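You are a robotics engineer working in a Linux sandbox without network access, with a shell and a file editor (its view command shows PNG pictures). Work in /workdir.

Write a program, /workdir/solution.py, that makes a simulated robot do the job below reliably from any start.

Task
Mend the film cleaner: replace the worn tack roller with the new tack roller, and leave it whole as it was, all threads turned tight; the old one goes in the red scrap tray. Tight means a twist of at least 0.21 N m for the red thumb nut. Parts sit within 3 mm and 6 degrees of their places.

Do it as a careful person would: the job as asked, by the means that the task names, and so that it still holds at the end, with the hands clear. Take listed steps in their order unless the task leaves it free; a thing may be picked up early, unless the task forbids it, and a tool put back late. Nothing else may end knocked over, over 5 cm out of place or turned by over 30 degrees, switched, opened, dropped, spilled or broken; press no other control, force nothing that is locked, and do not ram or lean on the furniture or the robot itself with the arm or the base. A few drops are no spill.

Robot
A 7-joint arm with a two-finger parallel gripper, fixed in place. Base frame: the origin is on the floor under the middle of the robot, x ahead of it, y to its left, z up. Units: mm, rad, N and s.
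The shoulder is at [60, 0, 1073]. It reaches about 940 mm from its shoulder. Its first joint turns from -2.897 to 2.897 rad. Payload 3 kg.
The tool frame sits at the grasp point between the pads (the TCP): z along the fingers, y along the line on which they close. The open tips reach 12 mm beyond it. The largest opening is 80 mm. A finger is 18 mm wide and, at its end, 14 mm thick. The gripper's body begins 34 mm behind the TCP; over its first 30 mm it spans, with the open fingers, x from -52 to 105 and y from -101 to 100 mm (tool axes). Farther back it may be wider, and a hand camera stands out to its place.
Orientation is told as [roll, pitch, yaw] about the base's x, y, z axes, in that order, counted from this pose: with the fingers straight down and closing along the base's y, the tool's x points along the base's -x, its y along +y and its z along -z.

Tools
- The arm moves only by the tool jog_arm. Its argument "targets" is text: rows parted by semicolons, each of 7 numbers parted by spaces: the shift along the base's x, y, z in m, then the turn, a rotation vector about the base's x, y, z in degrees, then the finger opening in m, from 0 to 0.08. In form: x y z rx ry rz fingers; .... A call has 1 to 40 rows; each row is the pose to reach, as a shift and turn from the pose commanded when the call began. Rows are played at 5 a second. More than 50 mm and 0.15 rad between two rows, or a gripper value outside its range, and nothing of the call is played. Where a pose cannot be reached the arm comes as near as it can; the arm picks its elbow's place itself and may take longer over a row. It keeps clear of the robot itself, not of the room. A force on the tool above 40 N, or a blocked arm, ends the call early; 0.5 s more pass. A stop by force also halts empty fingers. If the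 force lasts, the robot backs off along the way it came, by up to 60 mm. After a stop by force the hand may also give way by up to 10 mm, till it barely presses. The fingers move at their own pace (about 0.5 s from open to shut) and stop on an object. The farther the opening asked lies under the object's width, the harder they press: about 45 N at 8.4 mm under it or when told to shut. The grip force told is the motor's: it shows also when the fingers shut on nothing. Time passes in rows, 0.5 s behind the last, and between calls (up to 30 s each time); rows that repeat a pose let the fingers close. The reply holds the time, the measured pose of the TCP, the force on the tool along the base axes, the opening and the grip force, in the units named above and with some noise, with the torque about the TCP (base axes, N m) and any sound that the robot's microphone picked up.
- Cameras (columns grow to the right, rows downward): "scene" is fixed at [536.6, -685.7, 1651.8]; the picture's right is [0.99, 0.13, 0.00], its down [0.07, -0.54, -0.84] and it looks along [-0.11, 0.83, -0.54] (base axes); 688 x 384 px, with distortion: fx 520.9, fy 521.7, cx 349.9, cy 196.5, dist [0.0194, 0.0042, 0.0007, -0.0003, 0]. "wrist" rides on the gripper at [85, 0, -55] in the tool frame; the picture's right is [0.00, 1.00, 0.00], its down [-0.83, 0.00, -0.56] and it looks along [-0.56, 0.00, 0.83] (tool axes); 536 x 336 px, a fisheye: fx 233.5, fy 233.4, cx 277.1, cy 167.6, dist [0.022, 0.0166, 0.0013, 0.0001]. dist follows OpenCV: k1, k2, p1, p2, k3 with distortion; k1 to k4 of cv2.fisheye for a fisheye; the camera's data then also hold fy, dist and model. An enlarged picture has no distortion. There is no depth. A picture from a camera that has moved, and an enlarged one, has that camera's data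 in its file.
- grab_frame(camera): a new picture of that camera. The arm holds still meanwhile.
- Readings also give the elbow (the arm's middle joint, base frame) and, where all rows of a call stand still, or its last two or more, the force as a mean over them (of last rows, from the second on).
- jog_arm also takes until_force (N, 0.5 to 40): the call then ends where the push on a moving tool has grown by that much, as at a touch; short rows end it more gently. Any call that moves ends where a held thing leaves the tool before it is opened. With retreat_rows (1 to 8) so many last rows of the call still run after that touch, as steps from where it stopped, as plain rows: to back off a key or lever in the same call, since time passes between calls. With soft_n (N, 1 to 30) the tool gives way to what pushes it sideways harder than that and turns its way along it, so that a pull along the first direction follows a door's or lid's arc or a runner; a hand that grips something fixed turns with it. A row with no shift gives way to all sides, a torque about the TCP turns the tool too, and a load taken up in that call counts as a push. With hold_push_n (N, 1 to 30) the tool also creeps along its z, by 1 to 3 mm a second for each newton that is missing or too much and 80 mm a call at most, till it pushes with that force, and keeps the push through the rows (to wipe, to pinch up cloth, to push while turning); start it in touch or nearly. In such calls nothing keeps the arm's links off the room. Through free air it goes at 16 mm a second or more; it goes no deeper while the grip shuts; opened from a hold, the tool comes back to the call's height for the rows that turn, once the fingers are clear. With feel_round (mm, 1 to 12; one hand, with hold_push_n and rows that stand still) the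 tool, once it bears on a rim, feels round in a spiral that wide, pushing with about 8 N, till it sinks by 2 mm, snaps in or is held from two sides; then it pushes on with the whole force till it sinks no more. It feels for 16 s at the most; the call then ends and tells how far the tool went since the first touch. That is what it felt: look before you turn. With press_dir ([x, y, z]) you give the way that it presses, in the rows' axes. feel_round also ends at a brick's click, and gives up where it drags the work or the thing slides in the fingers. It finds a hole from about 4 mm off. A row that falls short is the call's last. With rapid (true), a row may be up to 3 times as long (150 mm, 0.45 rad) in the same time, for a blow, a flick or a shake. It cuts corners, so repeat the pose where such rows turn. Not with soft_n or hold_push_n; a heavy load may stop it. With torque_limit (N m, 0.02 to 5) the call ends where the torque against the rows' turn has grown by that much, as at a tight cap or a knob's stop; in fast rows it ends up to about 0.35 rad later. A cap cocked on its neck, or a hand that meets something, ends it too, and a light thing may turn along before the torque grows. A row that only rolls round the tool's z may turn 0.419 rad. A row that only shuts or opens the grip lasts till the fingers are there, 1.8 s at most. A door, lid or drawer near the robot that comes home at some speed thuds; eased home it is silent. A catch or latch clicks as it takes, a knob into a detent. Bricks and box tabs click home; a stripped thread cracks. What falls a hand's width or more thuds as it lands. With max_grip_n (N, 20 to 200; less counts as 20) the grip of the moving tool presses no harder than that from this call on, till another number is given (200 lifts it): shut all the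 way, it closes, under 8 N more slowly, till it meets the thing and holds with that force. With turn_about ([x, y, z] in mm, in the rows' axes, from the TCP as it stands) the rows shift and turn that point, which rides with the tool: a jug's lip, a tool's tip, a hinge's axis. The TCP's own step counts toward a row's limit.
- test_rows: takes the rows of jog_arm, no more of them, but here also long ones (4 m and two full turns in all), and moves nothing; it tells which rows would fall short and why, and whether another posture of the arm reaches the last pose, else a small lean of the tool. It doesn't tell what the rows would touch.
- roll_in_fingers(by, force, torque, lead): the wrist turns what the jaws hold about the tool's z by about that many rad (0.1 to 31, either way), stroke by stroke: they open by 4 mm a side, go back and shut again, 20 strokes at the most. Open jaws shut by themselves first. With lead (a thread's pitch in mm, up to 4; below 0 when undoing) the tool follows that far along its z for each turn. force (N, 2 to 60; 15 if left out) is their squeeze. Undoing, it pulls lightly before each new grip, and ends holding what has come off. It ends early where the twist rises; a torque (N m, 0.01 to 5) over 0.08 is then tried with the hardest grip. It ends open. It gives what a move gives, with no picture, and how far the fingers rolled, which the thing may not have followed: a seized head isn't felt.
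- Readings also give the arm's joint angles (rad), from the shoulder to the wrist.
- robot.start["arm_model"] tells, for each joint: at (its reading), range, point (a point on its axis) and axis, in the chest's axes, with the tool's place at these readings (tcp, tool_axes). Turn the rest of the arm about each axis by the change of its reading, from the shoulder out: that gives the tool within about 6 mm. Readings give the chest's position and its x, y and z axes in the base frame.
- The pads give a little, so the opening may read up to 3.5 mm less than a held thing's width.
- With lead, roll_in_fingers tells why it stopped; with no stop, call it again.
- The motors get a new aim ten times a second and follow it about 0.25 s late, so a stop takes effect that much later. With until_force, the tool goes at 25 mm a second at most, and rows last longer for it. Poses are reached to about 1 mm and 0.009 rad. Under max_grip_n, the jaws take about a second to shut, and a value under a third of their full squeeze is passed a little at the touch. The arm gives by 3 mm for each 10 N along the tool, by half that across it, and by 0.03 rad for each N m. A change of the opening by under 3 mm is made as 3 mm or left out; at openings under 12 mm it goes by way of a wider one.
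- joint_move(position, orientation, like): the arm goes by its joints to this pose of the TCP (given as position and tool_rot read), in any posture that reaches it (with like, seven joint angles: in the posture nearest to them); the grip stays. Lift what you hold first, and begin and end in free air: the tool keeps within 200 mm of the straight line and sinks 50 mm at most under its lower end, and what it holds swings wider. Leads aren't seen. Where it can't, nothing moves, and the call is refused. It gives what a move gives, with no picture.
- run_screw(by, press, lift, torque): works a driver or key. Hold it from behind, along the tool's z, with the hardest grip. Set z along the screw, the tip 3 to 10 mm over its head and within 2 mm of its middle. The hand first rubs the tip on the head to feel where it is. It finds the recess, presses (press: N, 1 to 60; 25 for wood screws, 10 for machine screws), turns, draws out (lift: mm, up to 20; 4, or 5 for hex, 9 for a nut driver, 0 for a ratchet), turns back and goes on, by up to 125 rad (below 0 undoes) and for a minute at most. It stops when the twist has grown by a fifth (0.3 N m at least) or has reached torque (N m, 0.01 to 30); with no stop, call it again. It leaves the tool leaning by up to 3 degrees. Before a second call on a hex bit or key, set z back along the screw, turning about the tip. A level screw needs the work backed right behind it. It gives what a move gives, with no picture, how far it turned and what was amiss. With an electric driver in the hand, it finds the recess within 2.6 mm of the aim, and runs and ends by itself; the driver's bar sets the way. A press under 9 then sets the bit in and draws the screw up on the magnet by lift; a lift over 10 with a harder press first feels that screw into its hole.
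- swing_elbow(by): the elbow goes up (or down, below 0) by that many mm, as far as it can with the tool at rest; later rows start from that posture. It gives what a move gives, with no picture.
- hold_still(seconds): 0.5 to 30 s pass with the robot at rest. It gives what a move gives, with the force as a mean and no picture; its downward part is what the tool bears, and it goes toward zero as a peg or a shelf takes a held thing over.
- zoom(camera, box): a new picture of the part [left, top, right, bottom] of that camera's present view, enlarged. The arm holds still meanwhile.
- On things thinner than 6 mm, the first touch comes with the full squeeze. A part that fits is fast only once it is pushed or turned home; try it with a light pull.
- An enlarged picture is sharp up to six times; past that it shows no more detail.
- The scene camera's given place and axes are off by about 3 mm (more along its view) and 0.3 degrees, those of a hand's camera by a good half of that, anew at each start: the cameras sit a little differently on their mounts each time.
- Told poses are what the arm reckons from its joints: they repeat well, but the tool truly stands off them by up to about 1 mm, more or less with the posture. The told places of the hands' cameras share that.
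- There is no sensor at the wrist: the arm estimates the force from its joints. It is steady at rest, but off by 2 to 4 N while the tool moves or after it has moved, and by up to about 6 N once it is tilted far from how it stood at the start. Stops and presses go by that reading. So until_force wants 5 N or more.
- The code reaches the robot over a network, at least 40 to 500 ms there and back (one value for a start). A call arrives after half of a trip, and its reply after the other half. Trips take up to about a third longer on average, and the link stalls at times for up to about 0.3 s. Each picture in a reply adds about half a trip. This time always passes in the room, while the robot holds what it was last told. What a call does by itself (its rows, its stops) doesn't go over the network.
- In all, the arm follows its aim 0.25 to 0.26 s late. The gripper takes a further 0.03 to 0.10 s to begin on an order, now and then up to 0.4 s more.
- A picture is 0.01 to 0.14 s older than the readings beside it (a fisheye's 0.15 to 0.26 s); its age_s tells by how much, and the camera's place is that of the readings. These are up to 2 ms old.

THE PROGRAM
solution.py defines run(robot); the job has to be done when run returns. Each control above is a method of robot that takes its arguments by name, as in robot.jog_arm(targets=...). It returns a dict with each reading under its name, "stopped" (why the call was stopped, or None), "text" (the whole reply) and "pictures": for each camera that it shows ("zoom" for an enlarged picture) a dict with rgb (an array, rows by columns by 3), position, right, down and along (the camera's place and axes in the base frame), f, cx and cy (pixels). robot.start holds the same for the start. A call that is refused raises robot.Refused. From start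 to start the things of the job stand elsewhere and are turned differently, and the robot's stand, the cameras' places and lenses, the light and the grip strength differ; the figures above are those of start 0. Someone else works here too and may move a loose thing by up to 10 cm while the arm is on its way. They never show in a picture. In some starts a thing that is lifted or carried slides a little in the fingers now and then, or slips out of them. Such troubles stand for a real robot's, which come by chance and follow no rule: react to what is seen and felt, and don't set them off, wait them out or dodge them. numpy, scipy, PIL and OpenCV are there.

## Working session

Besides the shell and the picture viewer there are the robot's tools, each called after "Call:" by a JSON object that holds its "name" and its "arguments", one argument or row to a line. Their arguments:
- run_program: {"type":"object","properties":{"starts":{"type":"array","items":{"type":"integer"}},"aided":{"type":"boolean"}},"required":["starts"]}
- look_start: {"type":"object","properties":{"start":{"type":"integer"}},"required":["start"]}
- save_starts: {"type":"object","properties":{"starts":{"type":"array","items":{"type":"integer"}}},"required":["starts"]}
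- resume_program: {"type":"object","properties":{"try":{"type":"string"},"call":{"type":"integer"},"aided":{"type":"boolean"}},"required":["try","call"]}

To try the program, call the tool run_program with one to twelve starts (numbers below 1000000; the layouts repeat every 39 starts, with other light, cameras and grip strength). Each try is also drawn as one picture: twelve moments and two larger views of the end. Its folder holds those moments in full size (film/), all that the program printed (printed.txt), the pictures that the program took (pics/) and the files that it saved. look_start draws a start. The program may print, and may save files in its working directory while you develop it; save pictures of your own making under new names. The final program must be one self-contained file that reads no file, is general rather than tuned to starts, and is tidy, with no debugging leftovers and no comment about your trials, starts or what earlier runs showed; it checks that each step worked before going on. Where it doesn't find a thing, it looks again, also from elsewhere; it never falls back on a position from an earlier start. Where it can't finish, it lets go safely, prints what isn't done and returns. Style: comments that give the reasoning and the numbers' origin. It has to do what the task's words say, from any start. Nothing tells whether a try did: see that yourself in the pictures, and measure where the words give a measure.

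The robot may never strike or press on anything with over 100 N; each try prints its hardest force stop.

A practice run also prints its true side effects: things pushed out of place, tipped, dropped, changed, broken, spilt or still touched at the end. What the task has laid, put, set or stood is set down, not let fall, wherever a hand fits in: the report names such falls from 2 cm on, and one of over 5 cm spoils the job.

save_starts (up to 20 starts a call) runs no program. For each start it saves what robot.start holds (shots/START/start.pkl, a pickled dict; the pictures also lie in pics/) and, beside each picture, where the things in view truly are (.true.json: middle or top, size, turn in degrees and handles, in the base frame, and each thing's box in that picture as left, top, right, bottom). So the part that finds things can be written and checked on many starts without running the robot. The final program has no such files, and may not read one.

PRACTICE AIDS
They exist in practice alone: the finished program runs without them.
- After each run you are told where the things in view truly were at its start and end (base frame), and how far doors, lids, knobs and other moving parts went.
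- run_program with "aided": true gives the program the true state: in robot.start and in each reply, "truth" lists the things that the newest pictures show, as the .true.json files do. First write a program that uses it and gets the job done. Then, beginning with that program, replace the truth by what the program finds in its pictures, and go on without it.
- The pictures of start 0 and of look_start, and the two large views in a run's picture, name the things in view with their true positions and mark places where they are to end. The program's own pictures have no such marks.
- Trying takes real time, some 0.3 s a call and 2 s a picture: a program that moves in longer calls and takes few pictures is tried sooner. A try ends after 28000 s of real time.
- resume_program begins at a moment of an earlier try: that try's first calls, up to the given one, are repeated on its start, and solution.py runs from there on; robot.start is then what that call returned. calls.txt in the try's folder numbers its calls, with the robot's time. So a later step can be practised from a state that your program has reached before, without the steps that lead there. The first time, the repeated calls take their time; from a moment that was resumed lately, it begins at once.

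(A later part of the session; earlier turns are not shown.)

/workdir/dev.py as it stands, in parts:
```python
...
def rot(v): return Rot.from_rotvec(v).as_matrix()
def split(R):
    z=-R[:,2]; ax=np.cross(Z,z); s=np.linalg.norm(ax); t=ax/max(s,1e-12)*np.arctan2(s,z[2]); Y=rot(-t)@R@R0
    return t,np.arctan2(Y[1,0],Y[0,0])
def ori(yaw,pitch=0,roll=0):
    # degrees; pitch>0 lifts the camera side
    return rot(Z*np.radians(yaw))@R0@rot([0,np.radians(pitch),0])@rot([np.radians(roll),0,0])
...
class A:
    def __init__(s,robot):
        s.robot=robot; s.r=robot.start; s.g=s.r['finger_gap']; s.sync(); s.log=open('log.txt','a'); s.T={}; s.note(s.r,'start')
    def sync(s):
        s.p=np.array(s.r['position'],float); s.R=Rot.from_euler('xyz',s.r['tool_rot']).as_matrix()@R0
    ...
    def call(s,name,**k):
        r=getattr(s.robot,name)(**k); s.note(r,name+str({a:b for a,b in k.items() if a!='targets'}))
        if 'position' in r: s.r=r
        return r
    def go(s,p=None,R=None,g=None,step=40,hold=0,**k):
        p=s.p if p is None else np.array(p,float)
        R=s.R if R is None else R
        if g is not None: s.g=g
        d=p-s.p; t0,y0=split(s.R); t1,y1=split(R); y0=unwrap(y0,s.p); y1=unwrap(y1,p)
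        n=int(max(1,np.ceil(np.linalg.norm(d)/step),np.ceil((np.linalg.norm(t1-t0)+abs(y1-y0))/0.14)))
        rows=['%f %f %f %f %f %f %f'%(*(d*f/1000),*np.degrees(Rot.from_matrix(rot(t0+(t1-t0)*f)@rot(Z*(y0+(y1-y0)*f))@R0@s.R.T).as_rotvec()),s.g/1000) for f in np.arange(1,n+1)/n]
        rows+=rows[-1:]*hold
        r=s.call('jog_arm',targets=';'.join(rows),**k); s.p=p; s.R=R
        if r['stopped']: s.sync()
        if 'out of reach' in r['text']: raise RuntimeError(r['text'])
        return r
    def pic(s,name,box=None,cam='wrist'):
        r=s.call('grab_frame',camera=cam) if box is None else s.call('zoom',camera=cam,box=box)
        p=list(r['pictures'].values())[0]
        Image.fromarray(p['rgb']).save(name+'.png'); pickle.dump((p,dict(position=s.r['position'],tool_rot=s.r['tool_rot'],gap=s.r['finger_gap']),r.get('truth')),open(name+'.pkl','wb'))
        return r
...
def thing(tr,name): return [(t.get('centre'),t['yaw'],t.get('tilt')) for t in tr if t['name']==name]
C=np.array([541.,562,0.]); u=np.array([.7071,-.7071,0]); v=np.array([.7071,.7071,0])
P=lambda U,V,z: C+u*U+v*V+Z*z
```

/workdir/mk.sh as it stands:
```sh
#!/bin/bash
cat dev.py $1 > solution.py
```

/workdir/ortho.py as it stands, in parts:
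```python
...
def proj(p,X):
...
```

Call:
{"name": "run_program", "arguments": {
  "starts": [1,40],
  "aided": true
}}

```text
start 1: the program ran to its end; ended at 99 s after 56 calls; force stops 0; side effects: none; picture: runs/014_start1/film.png
truly, at the start (base frame, mm): new tack roller middle [279.0, 711.0, 758.0], turned -150.0 degrees; white adhesive roll middle [541.0, 562.0, 837.0], turned -45.0 degrees; yellow bridge bar middle [541.0, 562.0, 862.0], turned -45.0 degrees; red thumb nut middle [462.0, 641.0, 877.0], turned -45.0 degrees; red thumb nut middle [620.0, 483.0, 877.0], turned -45.0 degrees; worn tack roller middle [541.0, 562.0, 801.0], turned -45.0 degrees; red scrap tray top [767.0, 378.0, 744.0], turned -45.0 degrees
truly, at the end (base frame, mm): new tack roller middle [279.0, 711.0, 758.0], turned -150.0 degrees; white adhesive roll middle [541.0, 562.0, 837.0], turned -45.0 degrees; yellow bridge bar middle [541.0, 562.0, 862.0], turned -45.0 degrees; red thumb nut middle [462.0, 641.0, 877.0], turned -45.0 degrees; red thumb nut middle [620.0, 483.0, 877.0], turned -45.0 degrees; worn tack roller middle [541.0, 562.0, 801.0], turned -45.0 degrees; red scrap tray top [767.0, 378.0, 744.0], turned -45.0 degrees; leaflet middle [678.0, 752.0, 873.0], turned -50.0 degrees; red scrap tray middle [767.0, 378.0, 755.0], turned -45.0 degrees
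 0.4  0.5  0.7/  0   0  -2 | -0.0  0.1  0.4/  1  -1  -2 | -0.0  0.1  0.3/  1  -1  -2 | -0.6  0.2 -0.9/  1   5   4 |  0.9 -0.5  0.3/  1   5   4
   down  0.7 -0.6  0.3/  1   5   4 |  0.6 -0.8  0.5/  1   5   4 |  1.0 -0.4  0.5/  1   5   4 |  1.1 -0.3  1.0/  1   5   4
   down+fb  0.2  0.1 -0.3/ -5  -2  -2 | -0.4 -0.3  0.1/ -5  -2  -2 | -0.3 -0.1 -0.7/  3  -0  -2 | -0.2  0.0  0.3/  3  -0  -2
-0.9  0.3 -0.2/ -2   2   4 | -0.5  0.0  0.0/ -4   1  -1 |  0.4  0.2  0.0/  4   4  -2 | -0.0 -0.4 -0.2/ -1  -4   4 | -0.1 -0.1  0.1/ -1  -4   4
   down -0.2  0.3  0.4/ -1  -4   4 |  0.1  0.6  0.6/ -1  -4   4 |  0.1  0.7  0.3/ -1  -4   4 |  0.2  0.6  0.7/ -1  -4   4
   down+fb -0.4  0.2 -0.5/ -2  -4  -5 |  0.4 -0.1  0.0/  4   4   2 | -0.1  0.2  0.2/  4   4   2 | -0.4  0.4 -0.3/ -4   3   2
-0.1  0.1  0.6/  1  -1  -0 | -0.4  0.5  0.5/  0   0   2 | -0.4  0.5  0.5/  0   0   2 |  0.8 -0.2 -0.6/  0   0  -0 | -0.3 -0.6 -0.2/  1  -1   2
   down -0.3 -0.4 -0.2/  0   0   2 | -0.2 -0.1 -0.1/  0   0   2 | -0.0 -0.1 -0.2/  0   0   2 |  0.1 -0.1 -0.4/  0   0   2
   down+fb  0.2  0.2  0.3/  0   0  -7 | -0.5  0.0  0.4/  0   0   2 | -0.4  0.1 -0.7/  0   0   2 |  0.4 -0.5  0.3/  0   0   2
 0.1  1.2  0.2/  0   3  -3 | -0.2  0.8  0.1/  1   1  -2 | -0.0 -0.3  0.1/  1   1  -2 | -0.0 -0.3  0.0/  1   1   7 | -0.0  0.8  0.0/ -4  -4  -0
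   down -0.4  0.1  0.2/ -5  -5  -0 | -0.1  0.4  0.0/ -4  -6  -0 | -0.1  0.7  0.2/ -4  -6  -0 | -0.1  0.4 -0.2/ -5  -5  -0
   down+fb  0.1 -0.2  0.1/ -2  -5  -0 |  0.1  0.3 -0.3/  2   5  -0 | -0.2  0.3 -0.3/  2   5  -0 | -0.0  0.1  0.2/ -1  -1  -1

start 40: the program ran to its end; ended at 93 s after 56 calls; force stops 0; side effects: none; picture: runs/014_start40/film.png
truly, at the start (base frame, mm): new tack roller middle [279.0, 711.0, 758.0], turned -150.0 degrees; white adhesive roll middle [541.0, 562.0, 837.0], turned -45.0 degrees; yellow bridge bar middle [541.0, 562.0, 862.0], turned -45.0 degrees; red thumb nut middle [462.0, 641.0, 877.0], turned -45.0 degrees; red thumb nut middle [620.0, 483.0, 877.0], turned -45.0 degrees; worn tack roller middle [541.0, 562.0, 801.0], turned -45.0 degrees; red scrap tray top [767.0, 378.0, 744.0], turned -45.0 degrees
truly, at the end (base frame, mm): new tack roller middle [279.0, 711.0, 758.0], turned -150.0 degrees; white adhesive roll middle [541.0, 562.0, 837.0], turned -45.0 degrees; yellow bridge bar middle [541.0, 562.0, 862.0], turned -45.0 degrees; red thumb nut middle [462.0, 641.0, 877.0], turned -45.0 degrees; red thumb nut middle [620.0, 483.0, 877.0], turned -45.0 degrees; worn tack roller middle [541.0, 562.0, 801.0], turned -45.0 degrees; red scrap tray top [767.0, 378.0, 744.0], turned -45.0 degrees; leaflet middle [678.0, 752.0, 873.0], turned -50.0 degrees; red scrap tray middle [767.0, 378.0, 755.0], turned -45.0 degrees
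 0.1 -0.2  0.5/  0   3  -3 |  0.2 -0.2  0.6/  0   3  -3 | -0.5  0.3  0.7/  2  -8   5 |  0.5 -0.1 -1.3/  1   4  -3 |  0.1  0.2  0.0/  0   3  -3
   down  0.2  0.3  0.1/  0   3  -3 |  0.3  0.3 -0.5/  0   3  -3 | -0.0  0.0 -0.2/  0   3  -3 |  0.4  0.5 -0.3/  0   3  -3
   down+fb -0.2  0.4  0.1/ -4   1   2 | -0.6  0.2  0.1/ -5   2   2 | -0.1 -1.1 -0.3/  3  -3   2 |  0.1 -0.2 -0.1/  3  -3   2
-0.6  1.0 -0.2/ -2   4   2 | -0.3  0.7 -0.1/ -3   3  -0 | -0.3 -0.1 -0.2/ -1  -8  -0 |  0.9 -0.2  0.0/ -2   2  -0 | -0.2 -0.6 -0.2/  6   4  -0
   down  0.1 -0.2  0.3/  6   4  -0 | -0.5  0.3  0.0/  6   4  -0 | -0.5  0.0 -0.5/  6   4  -0 | -0.0  0.2  0.1/  6   4  -0
   down+fb -0.2  0.3  0.2/ -1   1  -0 | -0.1  0.1  0.1/ -1   1  -0 | -0.3 -0.3  0.0/ -3   3  -0 | -0.2 -0.4 -0.4/  8  -5   1
-0.2  0.1 -0.2/ -0  -3  -2 | -0.3  0.2 -0.5/ -1  -1  -0 | -0.4  0.2 -0.2/ -1  -1  -0 |  0.9  0.7  1.1/ -1  -1  -0 | -0.3 -0.7 -0.3/ -1  -1  -0
   down -0.0 -0.4  0.1/ -1  -1  -0 | -0.6 -0.6 -0.3/ -1  -1  -0 | -0.5 -0.7 -0.2/ -1  -1  -0 | -0.5 -0.6 -0.3/ -1  -1  -0
   down+fb  0.2 -0.3 -0.4/  4   6  -0 |  0.3  0.2  0.3/  4   6  -0 | -0.2 -0.2 -0.2/ -2  -5  -0 | -0.3 -0.1 -0.1/ -2  -5  -0
-0.5  0.1 -0.5/ -1   1   2 | -0.6  0.6 -0.2/  1   1   2 |  0.7 -0.5 -0.2/  1   1   2 | -0.5  0.4  0.5/  1   1   2 |  0.7  0.0 -0.7/ -4  -6  -5
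   down  0.6  0.5 -0.5/ -2  -5  -5 |  0.5  0.6 -0.2/ -2  -5  -5 |  0.4  0.6  0.1/ -2  -5  -5 |  0.2  0.1  0.3/ -2  -5  -3
   down+fb  0.3  0.0 -0.3/ -2  -5  -5 | -0.2  0.1 -0.2/ -4   4   4 | -0.1  0.0  0.0/ -4   4   4 | -0.0 -0.3 -0.2/  2  -5  -2
```

```bash
cd /workdir && python3 - <<'E'
s=open('dev.py').read()
s=s.replace("""        r=s.call('jog_arm',targets=';'.join(rows),**k); s.p=p; s.R=R
""","""        if len(rows)>40:
            r=s.go(s.p+d/2,None,step=step,**k)
            return r if r['stopped'] else s.go(p,R,step=step,hold=hold,**k)
        r=s.call('jog_arm',targets=';'.join(rows),**k); s.p=p; s.R=R
""").replace("    def pic(","""    def settle(s,p,R,pts=((0,0,0),),tol=.35):
        s.go(p,R,hold=2)
        for i in range(8):
            Rm=Rot.from_euler('xyz',s.r['tool_rot']).as_matrix()@R0; e=np.array(s.r['position'])-p; w=Rot.from_matrix(Rm@R.T).as_rotvec()
            m=max(np.linalg.norm((e+np.cross(w,R@np.array(q,float)))[:2]) for q in pts)
            if m<tol: break
            s.go(s.p-e*.55,rot(-w*[0,0,.55])@s.R,hold=1)
        return i,round(m,2)
    def pic(""").replace("s.g=s.r['finger_gap']","s.g=min(80,s.r['finger_gap'])").replace("C=np.array([541.,562,0.])","C=np.array([540.9,562,0.])")
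open('dev.py','w').write(s)
E
cat > e7.py <<'E'
def run(robot):
    a=A(robot); a.g=0
    def res(tag,z0,n):
        r=a.r; d=np.array(r['position'])-C; print(tag,'dz %.1f uv %.1f %.1f'%(d[2]-z0,d@u,d@v),'F %.0f %.0f %.0f'%(r['force']@u,r['force']@v,r['force'][2]),'STOP' if r['stopped'] else '',[t[2] for t in thing(r['truth'],n)][-1:],end='; ')
    W='worn tack roller'; B='yellow bridge bar'
    a.go(P(0,0,885),ori(135,10),step=8)
    for du,dv in ((0,0),(1,0),(-1,0),(0,1),(0,-1),(-2,0),(0,2)):
        a.settle(P(du,dv,882),ori(135,10),((85,0,0),(-85,0,0))); a.go(a.p-Z*45,step=2,until_force=10); res(f'R{du,dv}',801,W)
        a.go(P(0,0,a.p[2])); a.go(a.p*[1,1,0]+Z*797,step=2,until_force=15); res('',801,W); print()
        a.go(g=45,hold=1); a.settle(P(0,0,801),ori(135,10)); a.go(g=0,hold=1); a.go(a.p*[1,1,0]+Z*882,step=8)
    a.settle(P(0,0,882),ori(135,10)); a.go(a.p-Z*84,step=2,until_force=10); a.go(g=60,hold=2); a.go(P(0,0,940))
    a.go(P(260,-205,940)); a.go(P(260,-205,758),step=30); a.go(g=0,hold=2); a.go(P(260,-205,920)); a.go(P(0,0,920)); a.pic('w0');a.settle(P(0,0,880),ori(135,10)); a.go(a.p-Z*46,step=2,until_force=10); res('white',837,'white adhesive roll'); a.go(g=60,hold=2); a.go(P(0,0,940))
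    a.go(P(30,-200,940),ori(135)); a.go(P(30,-200,753.7),step=30); a.go(g=0,hold=2); a.go(P(30,-200,920)); a.go(P(30,0,920)); a.go(P(30,0,900),hold=2); a.pic('b0',[217,0,337,90])
    for du,dv in ((0,0),(1,0),(-1,0),(0,1),(0,-1),(2,0),(0,2)):
        print(a.settle(P(30+du,dv,898),ori(135),((82,0,0),(-142,0,0))),end=''); a.go(a.p-Z*31,step=1,until_force=10); res(f'B{du,dv}',869.5,B); print(); a.go(a.p*[1,1,0]+Z*898,step=4)
    a.settle(P(30,0,898),ori(135)); a.go(a.p-Z*31,step=1,until_force=8); res('bar',869.5,B); a.go(g=60,hold=2); a.go(P(30,0,940))
    a.go(P(200,-130,940),ori(90)); a.go(P(200,-130,754),step=30); a.go(g=0,hold=2); a.go(P(200,-130,930)); a.go(P(112,0,930),ori(180));  a.go(P(112,0,905),hold=2); a.pic('n0',[217,170,337,290])
    for du,dv in ((0,0),(1,0),(2,0),(0,1),(0,2),(-1,0),(-2,0),(0,-1),(0,-2)):
        a.settle(P(112+du,dv,900),ori(180)); a.go(a.p-Z*16,step=.5,until_force=8); res(f'N{du,dv}',882,'red thumb nut'); print(); a.go(a.p*[1,1,0]+Z*900,step=4)
    a.go(P(112,0,900))
E
./mk.sh e7.py
```

```text
(no output)
```

Call:
{"name": "resume_program", "arguments": {
  "try": "runs/011_start1",
  "call": 84,
  "aided": true
}}

```text
start 1: the program ran to its end; ended at 1076 s after 315 calls; force stops 29, the hardest at 109 N; side effects: fc nut is still touched; picture: runs/015_start1/film.png
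truly, at the start (base frame, mm): new tack roller middle [279.0, 711.0, 758.0], turned -150.0 degrees; white adhesive roll middle [541.0, 562.0, 837.0], turned -45.0 degrees; yellow bridge bar middle [541.0, 562.0, 862.0], turned -45.0 degrees; red thumb nut middle [462.0, 641.0, 877.0], turned -45.0 degrees; red thumb nut middle [620.0, 483.0, 877.0], turned -45.0 degrees; worn tack roller middle [541.0, 562.0, 801.0], turned -45.0 degrees; red scrap tray top [767.0, 378.0, 744.0], turned -45.0 degrees
truly, at the end (base frame, mm): new tack roller middle [279.0, 711.0, 758.0], turned -150.0 degrees; white adhesive roll middle [542.0, 562.0, 837.0], turned -45.0 degrees; yellow bridge bar middle [542.0, 562.0, 862.0], turned -45.0 degrees; red thumb nut middle [647.0, 273.0, 749.0], turned -106.0 degrees; red thumb nut middle [620.0, 482.0, 895.0], turned -92.0 degrees; worn tack roller middle [615.0, 551.0, 800.0], turned -12.0 degrees; red scrap tray top [767.0, 378.0, 744.0], turned -45.0 degrees; red scrap tray middle [767.0, 378.0, 755.0], turned -45.0 degrees; leaflet middle [678.0, 752.0, 873.0], turned -50.0 degrees; test lever middle [869.0, 240.0, 759.0], turned -44.0 degrees; pack of adhesive rolls middle [1025.0, 537.0, 765.0], turned -42.0 degrees
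R(0, 0) dz 68.8 uv 0.4 -0.1 F -1 -0 -0 STOP [0];  dz 5.4 uv -0.5 -0.2 F -0 -1 2 STOP [3]; 
R(1, 0) dz 67.9 uv 1.3 -0.6 F -0 2 0 STOP [0];  dz 68.3 uv -0.6 0.4 F 0 -2 2 STOP [1]; 
R(-1, 0) dz 56.8 uv -2.6 0.5 F -2 -1 0 STOP [40];  dz 54.4 uv 1.8 0.1 F -1 -1 -0 STOP [40]; 
R(0, 1) dz 63.0 uv 0.2 2.6 F 1 2 3 STOP [40];  dz 60.3 uv -0.4 2.4 F -3 1 1 STOP [40]; 
R(0, -1) dz 56.8 uv -0.9 -0.4 F -3 1 0 STOP [12];  dz 32.6 uv -0.6 2.0 F -1 1 -0 STOP [14]; 
R(-2, 0) dz 36.2 uv -2.3 0.2 F 1 1 0  [17];  dz 30.9 uv 0.4 3.0 F -4 -2 8 STOP [15]; 
R(0, 2) dz 58.5 uv -0.2 2.6 F 0 1 -0 STOP [12];  dz 53.1 uv -0.5 1.3 F -2 1 -1 STOP [14]; 
white dz -0.1 uv 0.1 0.0 F -0 -2 5  [1]; (4, np.float64(0.33))B(0, 0) dz 0.1 uv 30.5 0.6 F 1 1 5  [0]; 
(7, np.float64(0.67))B(1, 0) dz 0.1 uv 31.0 0.1 F -0 -1 2  [0]; 
(7, np.float64(0.48))B(-1, 0) dz 0.3 uv 29.6 0.1 F -2 -2 6  [0]; 
(1, np.float64(0.32))B(0, 1) dz 0.3 uv 29.7 0.8 F -1 -2 -0 STOP [1]; 
(3, np.float64(0.22))B(0, -1) dz 0.2 uv 30.1 -0.7 F -3 -2 5  [0]; 
(5, np.float64(0.3))B(2, 0) dz 0.1 uv 31.5 0.3 F -2 0 5  [0]; 
(7, np.float64(0.7))B(0, 2) dz 16.3 uv 29.6 2.1 F -1 -5 1 STOP [6]; 
bar dz 0.8 uv 32.7 0.6 F -4 -0 3  [0]; N(0, 0) dz 6.9 uv 111.6 -0.6 F -1 -0 2 STOP [0]; 
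N(1, 0) dz 11.2 uv 112.4 -0.4 F -1 0 3 STOP [0]; 
N(2, 0) dz 11.5 uv 114.1 0.6 F -2 1 2 STOP [1]; 
N(0, 1) dz 11.1 uv 111.7 0.4 F 0 0 2 STOP [1]; 
N(0, 2) dz 11.7 uv 112.4 2.1 F -0 1 3 STOP [1]; 
N(-1, 0) dz 7.4 uv 111.6 -0.1 F 1 1 2 STOP [0]; 
N(-2, 0) dz 11.8 uv 109.8 -0.1 F -0 1 2 STOP [1]; 
N(0, -1) dz 7.4 uv 111.5 -0.5 F 0 1 4 STOP [0]; 
N(0, -2) dz 7.6 uv 111.6 -0.7 F -3 9 2 STOP [0];
```

```bash
cd /workdir; cat > lg.py <<'E'
import sys,re,ast
f,name,a,b=sys.argv[1],sys.argv[2],int(sys.argv[3]),int(sys.argv[4])
for i,blk in enumerate(open(f).read().split('--- ')[1:]):
    if not a<=i<b: continue
    L=blk.split('\n'); g=lambda k:next((l.split(': ',1)[1] for l in L if l.startswith(k)),'')
    T=[ast.literal_eval(l.strip()) for l in L if l.startswith("   {'name': '"+name)]
    other=[l[:110] for l in L[1:] if l and not re.match(r"(   \{|t:|position|tool_rot|force|mean force|wrist_t|finger_gap|grip_f|joint|elbow|stops so)",l)]
    print(i,L[0][:34],g('t:'),g('position'),g('tool_rot'),g('force'),g('finger_gap'),[(t.get('centre'),t['yaw'],t.get('tilt'),t.get('foot_top_z')) for t in T],*other)
E
python3 lg.py runs/015_start1/log.txt worn 0 26 | sed 's/\.0\b//g' | cut -c1-260
```

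```text
0 start 498.5 [540.9, 561.9, 801.7] [0.005, 0.175, 2.358] [-0.2, 1.7, 2.9] 33.3 [([541, 562, 801], -45, 0, [783, 819])]
1 jog_arm{} 501.7 [540.3, 562.6, 884.9] [-0.002, 0.178, 2.356] [-0.1, 1.7, -1.1] 33.3 [([541, 563, 884], -45, 1, [866, 903])]
2 jog_arm{} 503.1 [540.4, 562, 882.1] [-0.002, 0.178, 2.356] [-0.4, 0.9, -0.8] 33.3 [([541, 562, 881], -45, 1, [863, 900])]
3 jog_arm{} 504.4 [540.4, 562, 882.1] [-0.002, 0.178, 2.356] [-0.3, 0.9, -0.9] 33.3 [([541, 562, 881], -45, 1, [863, 900])]
4 jog_arm{} 505.7 [541.7, 562, 882.1] [-0.002, 0.178, 2.356] [-0.2, 0.7, -1] 33.3 [([542, 562, 881], -45, 1, [863, 900])]
5 jog_arm{} 506.9 [540.5, 561.6, 882.4] [-0.002, 0.178, 2.356] [-0.2, 0.8, -1.3] 33.3 [([541, 562, 882], -45, 1, [863, 900])]
6 jog_arm{} 508.3 [540.3, 562.9, 881.3] [-0.002, 0.178, 2.356] [-0.3, 0.8, -1.4] 33.3 [([541, 563, 881], -45, 1, [862, 899])]
7 jog_arm{} 509.5 [540.8, 561.9, 881.4] [-0.002, 0.178, 2.356] [-0.8, 0.8, -1.4] 33.3 [([541, 562, 881], -45, 1, [862, 900])]
8 jog_arm{'until_force': 10} 512.3 [541.1, 561.6, 869.8] [0, 0.178, 2.358] [-0.5, 0.4, -0.1] 33.3 [([542, 562, 869], -45, 0, [851, 887])] stopped in row 10: the force on the tool changed by as much as was asked; the commanded pose now lies on the r
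9 jog_arm{} 513.4 [541.2, 561.8, 870.2] [0, 0.18, 2.36] [-0.8, -1.6, 0.2] 33.3 [([542, 562, 869], -45, 0, [851, 888])]
10 jog_arm{'until_force': 15} 521.7 [540.4, 562.2, 806.4] [-0.001, 0.181, 2.358] [-0.5, -0.4, 2.5] 33.3 [([541, 563, 806], -45, 3, [783, 829])] stopped in row 37: the force on the tool changed by as much as was asked; the commanded pose now lies on the r
11 jog_arm{} 523.2 [541.3, 562.2, 806.6] [-0.007, 0.173, 2.356] [0.2, 1.1, 2] 45.4 [([541, 563, 801], -45, 0, [783, 819])]
12 jog_arm{} 524.7 [541.6, 562.1, 801.1] [0, 0.169, 2.358] [0.7, 1.3, 1.2] 45.4 [([541, 563, 801], -45, 0, [783, 819])]
13 jog_arm{} 526 [541.6, 562.1, 801.1] [0, 0.169, 2.358] [0.7, 1.3, 1.2] 45.4 [([541, 563, 801], -45, 0, [783, 819])]
14 jog_arm{} 527.2 [540.7, 562, 801] [0, 0.169, 2.349] [0.5, 1.2, 1.1] 45.4 [([541, 563, 801], -45, 0, [783, 819])]
15 jog_arm{} 528.7 [540.7, 562, 800.9] [0.002, 0.169, 2.349] [0.6, 1.1, 1.5] 33.3 [([541, 563, 801], -45, 0, [783, 819])]
16 jog_arm{} 531.8 [540.5, 561.5, 881.6] [0.002, 0.169, 2.349] [1.6, 2, 0.6] 33.3 [([540, 562, 881], -45, 0, [863, 900])]
17 jog_arm{} 533.2 [542.5, 561, 882] [0.002, 0.169, 2.349] [1.9, 2, 1.1] 33.3 [([542, 562, 882], -45, 0, [864, 900])]
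18 jog_arm{} 534.5 [542.1, 562, 881.9] [0.002, 0.17, 2.358] [1.8, 1.8, 0.8] 33.3 [([542, 563, 882], -45, 0, [864, 900])]
19 jog_arm{} 535.9 [541.6, 560.9, 882] [0.002, 0.17, 2.358] [1.2, 1.8, 0.3] 33.3 [([541, 561, 882], -45, 0, [864, 900])]
20 jog_arm{} 537.1 [541.7, 560.9, 882] [0.002, 0.17, 2.358] [1.2, 1.9, 0.4] 33.3 [([542, 561, 882], -45, 0, [864, 900])]
21 jog_arm{} 538.4 [541.2, 561.8, 882.2] [0.002, 0.17, 2.358] [1.1, 1.3, 0.1] 33.3 [([541, 562, 882], -45, 0, [864, 900])]
22 jog_arm{} 539.7 [541.2, 561.8, 882.2] [0.002, 0.17, 2.358] [1.1, 1.3, 0.1] 33.3 [([541, 562, 882], -45, 0, [864, 900])]
23 jog_arm{} 541 [541.7, 560.5, 882.2] [0.002, 0.17, 2.358] [1.3, 1.4, 0.2] 33.3 [([542, 561, 882], -45, 0, [864, 900])]
24 jog_arm{} 542.3 [541.6, 560.7, 881.2] [0.002, 0.17, 2.358] [2, 1.3, 0.3] 33.3 [([542, 561, 881], -45, 0, [863, 899])]
25 jog_arm{} 543.5 [541.6, 561.8, 881.8] [0.002, 0.17, 2.358] [1.9, 1.4, 0.5] 33.3 [([542, 563, 882], -45, 0, [864, 900])]
```

```bash
cd /workdir && python3 lg.py runs/015_start1/log.txt worn 26 40 | sed 's/\.0\b//g' | cut -c1-200; python3 - <<'E'
import pickle,numpy as np,cv2
from ortho import proj
C=np.array([540.9,562,0.]); u=np.array([.7071,-.7071,0]); v=np.array([.7071,.7071,0]); Z=np.array([0,0,1.])
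out=[]
for n,z in (('w1',855),('w5',855),('w5',819)):
    p,r,_=pickle.load(open(f'runs/011_start1/{n}.pkl','rb'))
    U,V=np.meshgrid(np.arange(65,135,.125),np.arange(40,-40,-.125))
    px=proj(p,C+U[...,None]*u+V[...,None]*v+Z*z).astype(np.float32); im=cv2.remap(p['rgb'],px[...,0],px[...,1],cv2.INTER_LINEAR); im=(255*(im/255)**.7).astype(np.uint8); o=im.copy()
    for k in range(65,135,5): cv2.line(im,(8*(k-65),0),(8*(k-65),640),(0,255,255),1); cv2.putText(o,str(k),(8*(k-65)-10,635),0,.35,(255,0,0))
    for k in range(-40,40,5): cv2.line(im,(0,8*(40-k)),(560,8*(40-k)),(0,255,255),1); cv2.putText(o,str(k),(0,8*(40-k)),0,.35,(255,0,0))
    out.append(cv2.addWeighted(im,.15,o,.85,0))
cv2.imwrite('pics/v.png',np.hstack(out)[...,::-1])
E
```

```text
26 jog_arm{'until_force': 10} 546.5 [541.4, 560.7, 868.9] [-0.002, 0.169, 2.351] [1.1, 1.7, 0.4] 33.3 [([542, 562, 869], -45, 0, [851, 887])] stopped in row 10: the force on the tool changed by as muc
27 jog_arm{} 547.7 [541.6, 562.5, 870.2] [-0.004, 0.169, 2.352] [0.9, -1.3, 1.7] 33.3 [([542, 563, 870], -45, 0, [852, 888])]
28 jog_arm{'until_force': 15} 549.6 [540.8, 562.7, 869.3] [-0.002, 0.169, 2.352] [-1.1, -1.2, 2.5] 33.3 [([541, 563, 870], -45, 1, [851, 888])] stopped in row 5: the force on the tool changed by as mu
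29 jog_arm{} 550.9 [541.6, 562.8, 869.6] [-0.002, 0.169, 2.352] [1.1, 1, 2.4] 45.4 [([538, 561, 864], -45, 16, [842, 887])]
30 jog_arm{} 552.3 [543.8, 566.1, 849.3] [-0.024, 0.157, 2.351] [-0.7, -1.1, 6.1] 45.4 [([538, 561, 864], -45, 16, [842, 887])] stopped in row 3: the force on the tool passed its limit at 109 N (the r
31 jog_arm{} 553.9 [543.9, 566.9, 849] [-0.045, 0.141, 2.349] [-1.7, -1.3, 4.7] 45.9 [([538, 561, 864], -45, 16, [842, 887])] stopped in row 2: the force on the tool passed its limit at 51 N (the read
32 jog_arm{} 555.2 [543.6, 567.6, 849.1] [-0.07, 0.127, 2.349] [-3.2, -0.7, 6.4] 45.6 [([538, 561, 864], -45, 16, [842, 887])] stopped in row 2: the force on the tool passed its limit at 47 N (the rea
33 jog_arm{} 556.7 [544.1, 568.3, 849.1] [-0.091, 0.117, 2.349] [-2.1, -2.2, 5.8] 45.9 [([538, 561, 864], -45, 16, [842, 887])] stopped in row 2: the force on the tool passed its limit at 47 N (the re
34 jog_arm{} 558 [544, 568.6, 848.9] [-0.106, 0.103, 2.349] [-3.1, -1.7, 40.8] 45.4 [([538, 561, 864], -45, 16, [842, 887])]
35 jog_arm{} 559.1 [544.5, 568.3, 849.6] [-0.101, 0.089, 2.349] [-1.3, 0.9, 1.6] 45.6 [([538, 561, 865], -45, 15, [843, 887])] stopped in row 2: the force on the tool passed its limit at 64 N (the rea
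36 jog_arm{} 560.6 [545.2, 568.9, 849] [-0.128, 0.082, 2.349] [-1.9, -2.5, 3.9] 45.9 [([538, 560, 865], -45, 16, [842, 887])] stopped in row 2: the force on the tool passed its limit at 48 N (the read
37 jog_arm{} 561.9 [544.2, 569.3, 848.6] [-0.136, 0.068, 2.347] [-1.6, -2, 39.8] 45.4 [([538, 560, 864], -45, 16, [842, 887])]
38 jog_arm{} 563.1 [544.2, 570.1, 849.3] [-0.126, 0.054, 2.351] [0.8, -0.7, 1.9] 45.9 [([538, 561, 865], -45, 15, [843, 887])] stopped in row 2: the force on the tool passed its limit at 66 N (the rea
39 jog_arm{} 564.1 [543.8, 570.5, 847] [-0.133, 0.056, 2.353] [-0.9, -0.4, 0.4] 44 [([541, 562, 860], -45, 45, [835, 885])] stopped in row 1: the force on the tool passed its limit at 59 N (the readin
```

View /workdir/pics/v.png

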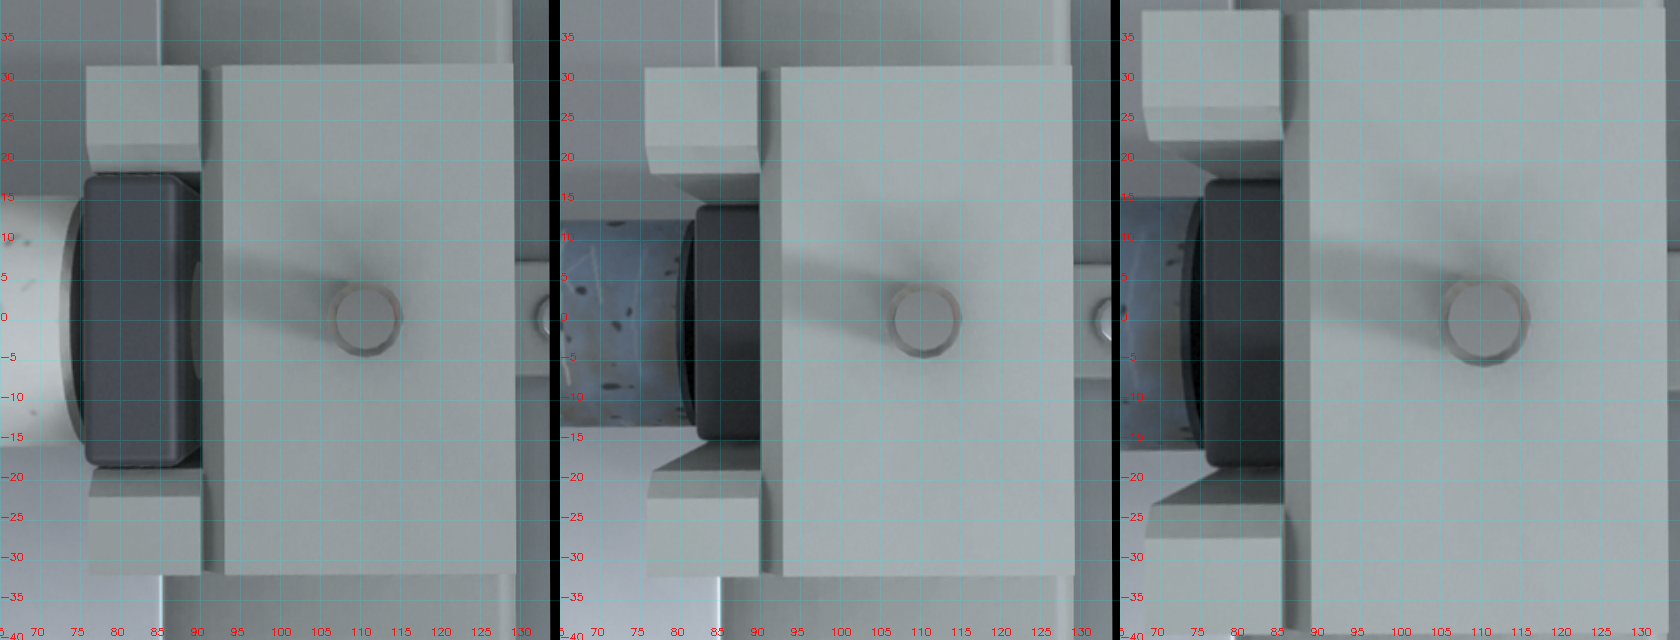

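```bash
cd /workdir && python3 - <<'E'
s=open('dev.py').read()
s=s.replace("    def pic(","""    def wig(s,depth,amp,rate,F,period=6):
        n=int(np.ceil(depth/rate)); k0=0; p0=s.p.copy()
        while k0<n:
            ks=np.arange(k0+1,min(n,k0+40)+1); k0=ks[-1]
            Q=[p0-Z*depth*k/n+(amp[0]*np.sin(2*np.pi*k/period/1.5)*u+amp[1]*np.sin(2*np.pi*k/period)*v)*(k<n) for k in ks]
            r=s.call('jog_arm',targets=';'.join('%f %f %f 0 0 0 %f'%(*((q-s.p)/1000),s.g/1000) for q in Q),until_force=F); s.p=Q[-1]
            if r['stopped']: s.sync(); return r
        return r
    def pic(""")
open('dev.py','w').write(s)
E
cat > e9.py <<'E'
def run(robot):
    a=A(robot); a.g=0
    def res(tag):
        r=a.r; d=np.array(r['position'])-C; t=[t for t in r['truth'] if t['name'].startswith('worn')][0]
        print(tag,'dz %.1f uv %.1f %.1f'%(d[2]-801,d@u,d@v),'F %.0f %.0f %.0f'%(r['force']@u,r['force']@v,r['force'][2]),'STOP' if r['stopped'] else '',t['tilt'],int(t['foot_top_z'][1]-t['foot_top_z'][0]),end='; ')
    a.go(P(0,0,880),ori(135,10),step=8)
    for du,dv in ((0,0),(0,.7),(0,-.7),(.8,0),(-.8,0),(0,1.3),(1.5,-.5)):
        a.settle(P(du,dv,877),ori(135,10),((85,0,0),(-85,0,0)),.5); p=a.p.copy()
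        a.wig(24,(1.,1.2),.3,20); res(f'R{du,dv}')
        if a.r['stopped']: return
        a.wig(54,(.6,.6),1.5,15); res('')
        if a.r['position'][2]>815: return
        a.wig(a.r['position'][2]-798,(.6,.6),.5,15); res(''); print()
        if a.r['position'][2]>808: return
        a.go(g=45,hold=1); a.go(P(0,0,801),ori(135,10),step=2,until_force=10); a.go(g=0,hold=1); a.go(a.p*[1,1,0]+Z*880,step=8)
E
./mk.sh e9.py
```

```text
(no output)
```

Call:
{"name": "resume_program", "arguments": {
  "try": "runs/011_start1",
  "call": 84,
  "aided": true
}}

```text
start 1: the program ran to its end; ended at 663 s after 54 calls; force stops 0; side effects: fc worn is still touched; picture: runs/016_start1/film.png
truly, at the start (base frame, mm): new tack roller middle [279.0, 711.0, 758.0], turned -150.0 degrees; white adhesive roll middle [541.0, 562.0, 837.0], turned -45.0 degrees; yellow bridge bar middle [541.0, 562.0, 862.0], turned -45.0 degrees; red thumb nut middle [462.0, 641.0, 877.0], turned -45.0 degrees; red thumb nut middle [620.0, 483.0, 877.0], turned -45.0 degrees; worn tack roller middle [541.0, 562.0, 801.0], turned -45.0 degrees; red scrap tray top [767.0, 378.0, 744.0], turned -45.0 degrees
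truly, at the end (base frame, mm): new tack roller middle [279.0, 711.0, 758.0], turned -150.0 degrees; white adhesive roll middle [580.0, 234.0, 758.0], turned -45.0 degrees; yellow bridge bar middle [400.0, 421.0, 746.0], turned -45.0 degrees; red thumb nut middle [647.0, 273.0, 749.0], turned -106.0 degrees; red thumb nut middle [590.0, 329.0, 749.0], turned 177.0 degrees; worn tack roller middle [542.0, 561.0, 865.0], turned -46.0 degrees; red scrap tray top [767.0, 378.0, 744.0], turned -45.0 degrees; leaflet middle [678.0, 752.0, 873.0], turned -50.0 degrees; red scrap tray middle [767.0, 378.0, 755.0], turned -45.0 degrees
R(0, 0) dz 53.2 uv -0.7 0.0 F 0 -3 1  1 39;  dz 5.7 uv -0.5 -0.4 F 1 2 2 STOP 3 46;  dz 0.0 uv -0.7 -0.7 F 0 4 6  0 36; 
R(0, 0.7) dz 53.5 uv 0.1 -0.2 F -1 -6 3  3 44;  dz -0.1 uv -1.1 -0.4 F -2 -5 4  2 40;  dz -2.1 uv -0.4 -0.1 F -3 -6 6  1 36; 
R(0, -0.7) dz 52.4 uv -0.6 -0.8 F -3 0 -0  5 53;  dz -0.5 uv -0.3 -0.4 F -1 0 2  1 38;  dz -1.0 uv -0.3 -0.4 F -2 -0 6  1 37; 
R(0.8, 0) dz 62.1 uv -0.4 -0.6 F 1 -4 4 STOP 6 50;
```

```bash
mkdir -p /workdir/src && cd /workdir && cat > src/a_geometry.py <<'E'
import itertools

import cv2
import numpy as np
from scipy import ndimage
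from scipy.optimize import least_squares
from scipy.spatial import ConvexHull
from scipy.spatial.transform import Rotation

# ======================================================================================
# Poses: 4 x 4 matrices, lengths in mm, angles in rad.
# ======================================================================================

UP = np.array([0.0, 0.0, 1.0])
DEG = np.pi / 180
# The tool's axes at tool_rot = 0, from the robot's description.
FINGERS_DOWN = np.diag([-1.0, 1.0, -1.0, 1.0])


def shift(x=0.0, y=0.0, z=0.0):
    pose = np.eye(4)
    pose[:3, 3] = x, y, z
    return pose


def turn(x=0.0, y=0.0, z=0.0):
    """The turn given by a rotation vector."""
    pose = np.eye(4)
    pose[:3, :3] = cv2.Rodrigues(np.array([x, y, z], float))[0]
    return pose


def nudge(step):
    """A small change of pose: three shifts, then a rotation vector."""
    return shift(*step[:3]) @ turn(*step[3:])


def inverse(pose):
    return np.linalg.inv(pose)


def moved(pose, points):
    return np.asarray(points, float) @ pose[:3, :3].T + pose[:3, 3]


def place(pose):
    return pose[:3, 3].copy()


def rotvec(pose):
    return Rotation.from_matrix(pose[:3, :3]).as_rotvec()


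def heading(pose):
    return np.arctan2(pose[1, 0], pose[0, 0])


def level(point, yaw=0.0):
    return shift(*point) @ turn(z=yaw)


def at_height(pose, z):
    return shift(z=z - pose[2, 3]) @ pose


def unit(vectors):
    return vectors / np.maximum(np.linalg.norm(vectors, axis=-1, keepdims=True), 1e-9)


def box_distance(points, low, high):
    """Distance from points to a box along the axes; below 0 inside it."""
    out = np.maximum(np.asarray(low) - points, points - np.asarray(high))
    return np.linalg.norm(np.maximum(out, 0), axis=-1) + np.minimum(out.max(axis=-1), 0)


def box_between(eye, points, low, high):
    """Which of the points the box hides from the eye (the slab test)."""
    way = points - eye
    way = np.where(np.abs(way) < 1e-9, 1e-9, way)
    a, b = (np.asarray(low) - eye) / way, (np.asarray(high) - eye) / way
    enter, leave = np.minimum(a, b).max(axis=-1), np.maximum(a, b).min(axis=-1)
    return (enter < leave) & (enter < 1) & (leave > 0)


E
cat > t_mount.py <<'E'
import pickle,numpy as np
exec(open('src/a_geometry.py').read())
o=[]
for s in range(39):
    d=pickle.load(open(f'shots/{s}/start.pkl','rb')); p=d['pictures']['wrist']
    T=shift(*d['position']); T[:3,:3]=Rotation.from_euler('xyz',d['tool_rot']).as_matrix(); T=T@FINGERS_DOWN
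    Cm=shift(*p['position']); Cm[:3,:3]=np.array([p['right'],p['down'],p['along']]).T
    M=inverse(T)@Cm; o.append([*M[:3,3],*M[:3,2],*M[:3,0],p['f'],p['cx'],p['cy'],p['dist'][0]])
o=np.array(o); np.set_printoptions(precision=4,suppress=True,linewidth=200); print(o.mean(0)); print(o.std(0))
import cv2
from ortho import proj
out=[]
C=np.array([540.9,562,0.]); u=np.array([.7071,-.7071,0]); v=np.array([.7071,.7071,0])
ims=[cv2.imread(f'runs/{n}.png') for n in ('015_start1/n0','015_start1/b0','007_start1/n9')]
cv2.imwrite('pics/v.png',np.hstack(ims))
E
python3 t_mount.py
```

```text
[ 85.2305   0.2109 -55.1224  -0.5624  -0.0003   0.8269  -0.0004   1.       0.     233.5    277.1    167.6      0.022 ]
[0.8228 0.8733 0.1554 0.0009 0.001  0.0006 0.001  0.     0.001  0.     0.     0.     0.    ]
```

View /workdir/pics/v.png

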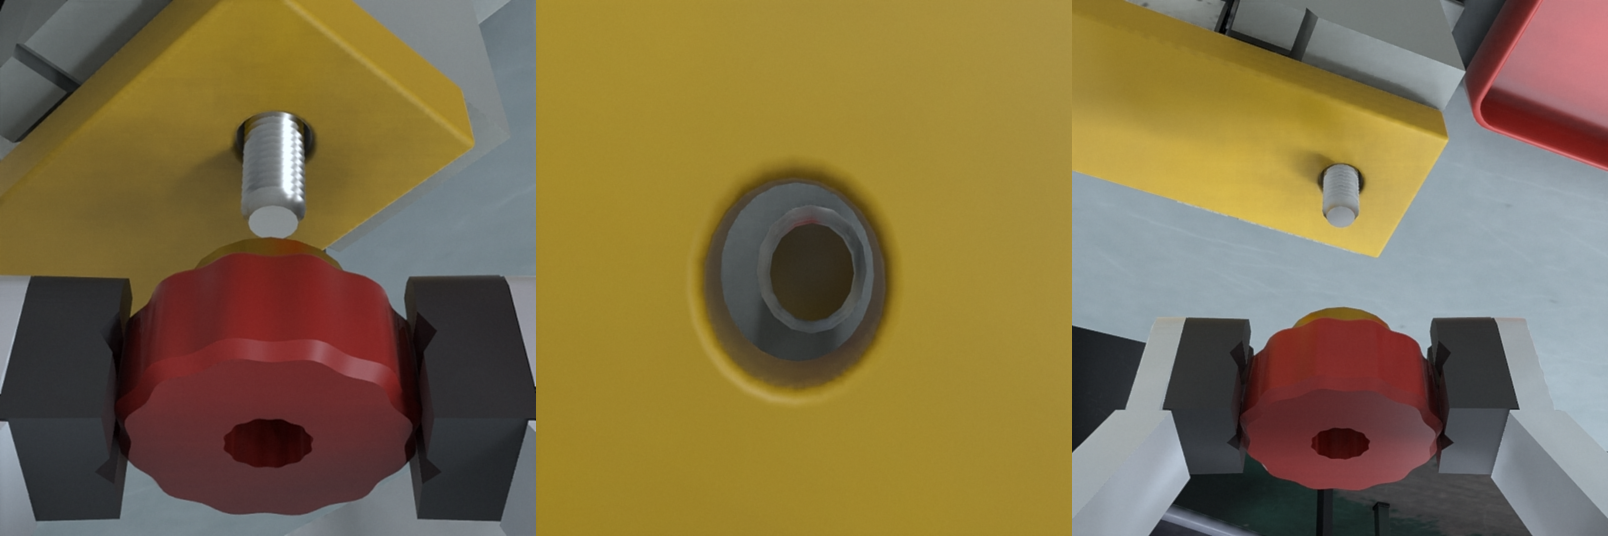

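```bash
cd /workdir && cat > t_mount.py <<'E'
import pickle,numpy as np,glob
exec(open('src/a_geometry.py').read())
np.set_printoptions(precision=4,suppress=True,linewidth=200)
for s in (47,52,55,76):
    o=[]
    for f in sorted(glob.glob(f'runs/012_start{s}/*.pkl')):
        if 'h0s' in f: continue
        p,d,_=pickle.load(open(f,'rb'))
        T=shift(*d['position']); T[:3,:3]=Rotation.from_euler('xyz',d['tool_rot']).as_matrix(); T=T@FINGERS_DOWN
        Cm=shift(*p['position']); Cm[:3,:3]=np.array([p['right'],p['down'],p['along']]).T
        M=inverse(T)@Cm; o.append([*M[:3,3],*M[:3,2],*M[:3,0]])
    o=np.array(o); print(s,len(o),o.mean(0)); print('   ',o.std(0))
    if s==47: print(o[-12:,:3].T)
E
python3 t_mount.py
```

```text
47 31 [ 84.3573  -0.3118 -55.2703  -0.5621   0.0004   0.8271   0.0009   1.       0.0001]
    [0.5132 0.6707 0.1934 0.0007 0.0007 0.0005 0.0009 0.     0.0008]
[[ 84.7547  84.4701  84.1144  85.5832  85.8477  84.1351  83.8774  84.5252  83.8657  84.4769  84.508   84.1048]
 [ -1.1374  -0.9397   0.2997   1.0471   1.0369  -0.5492  -1.0553  -0.681   -0.5232   0.2311   0.155    1.0443]
 [-55.033  -55.0332 -55.0312 -55.1398 -54.7551 -55.296  -55.1384 -55.3766 -55.3903 -55.4071 -55.3414 -55.3062]]
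52 31 [ 86.0354  -0.4273 -55.0264  -0.5626   0.0003   0.8267  -0.0005   1.      -0.0006]
    [0.9563 0.5946 0.1923 0.0006 0.0007 0.0004 0.001  0.     0.0009]
55 31 [ 84.5521  -0.4077 -55.2795  -0.5624  -0.0006   0.8268  -0.0013   1.      -0.0002]
    [0.7663 1.005  0.2285 0.0006 0.0008 0.0004 0.0008 0.     0.0008]
76 31 [ 84.6163  -0.5672 -55.2188  -0.5633  -0.0005   0.8263  -0.0006   1.       0.0002]
    [0.4043 0.5956 0.2565 0.0008 0.0008 0.0006 0.0007 0.     0.0007]
```

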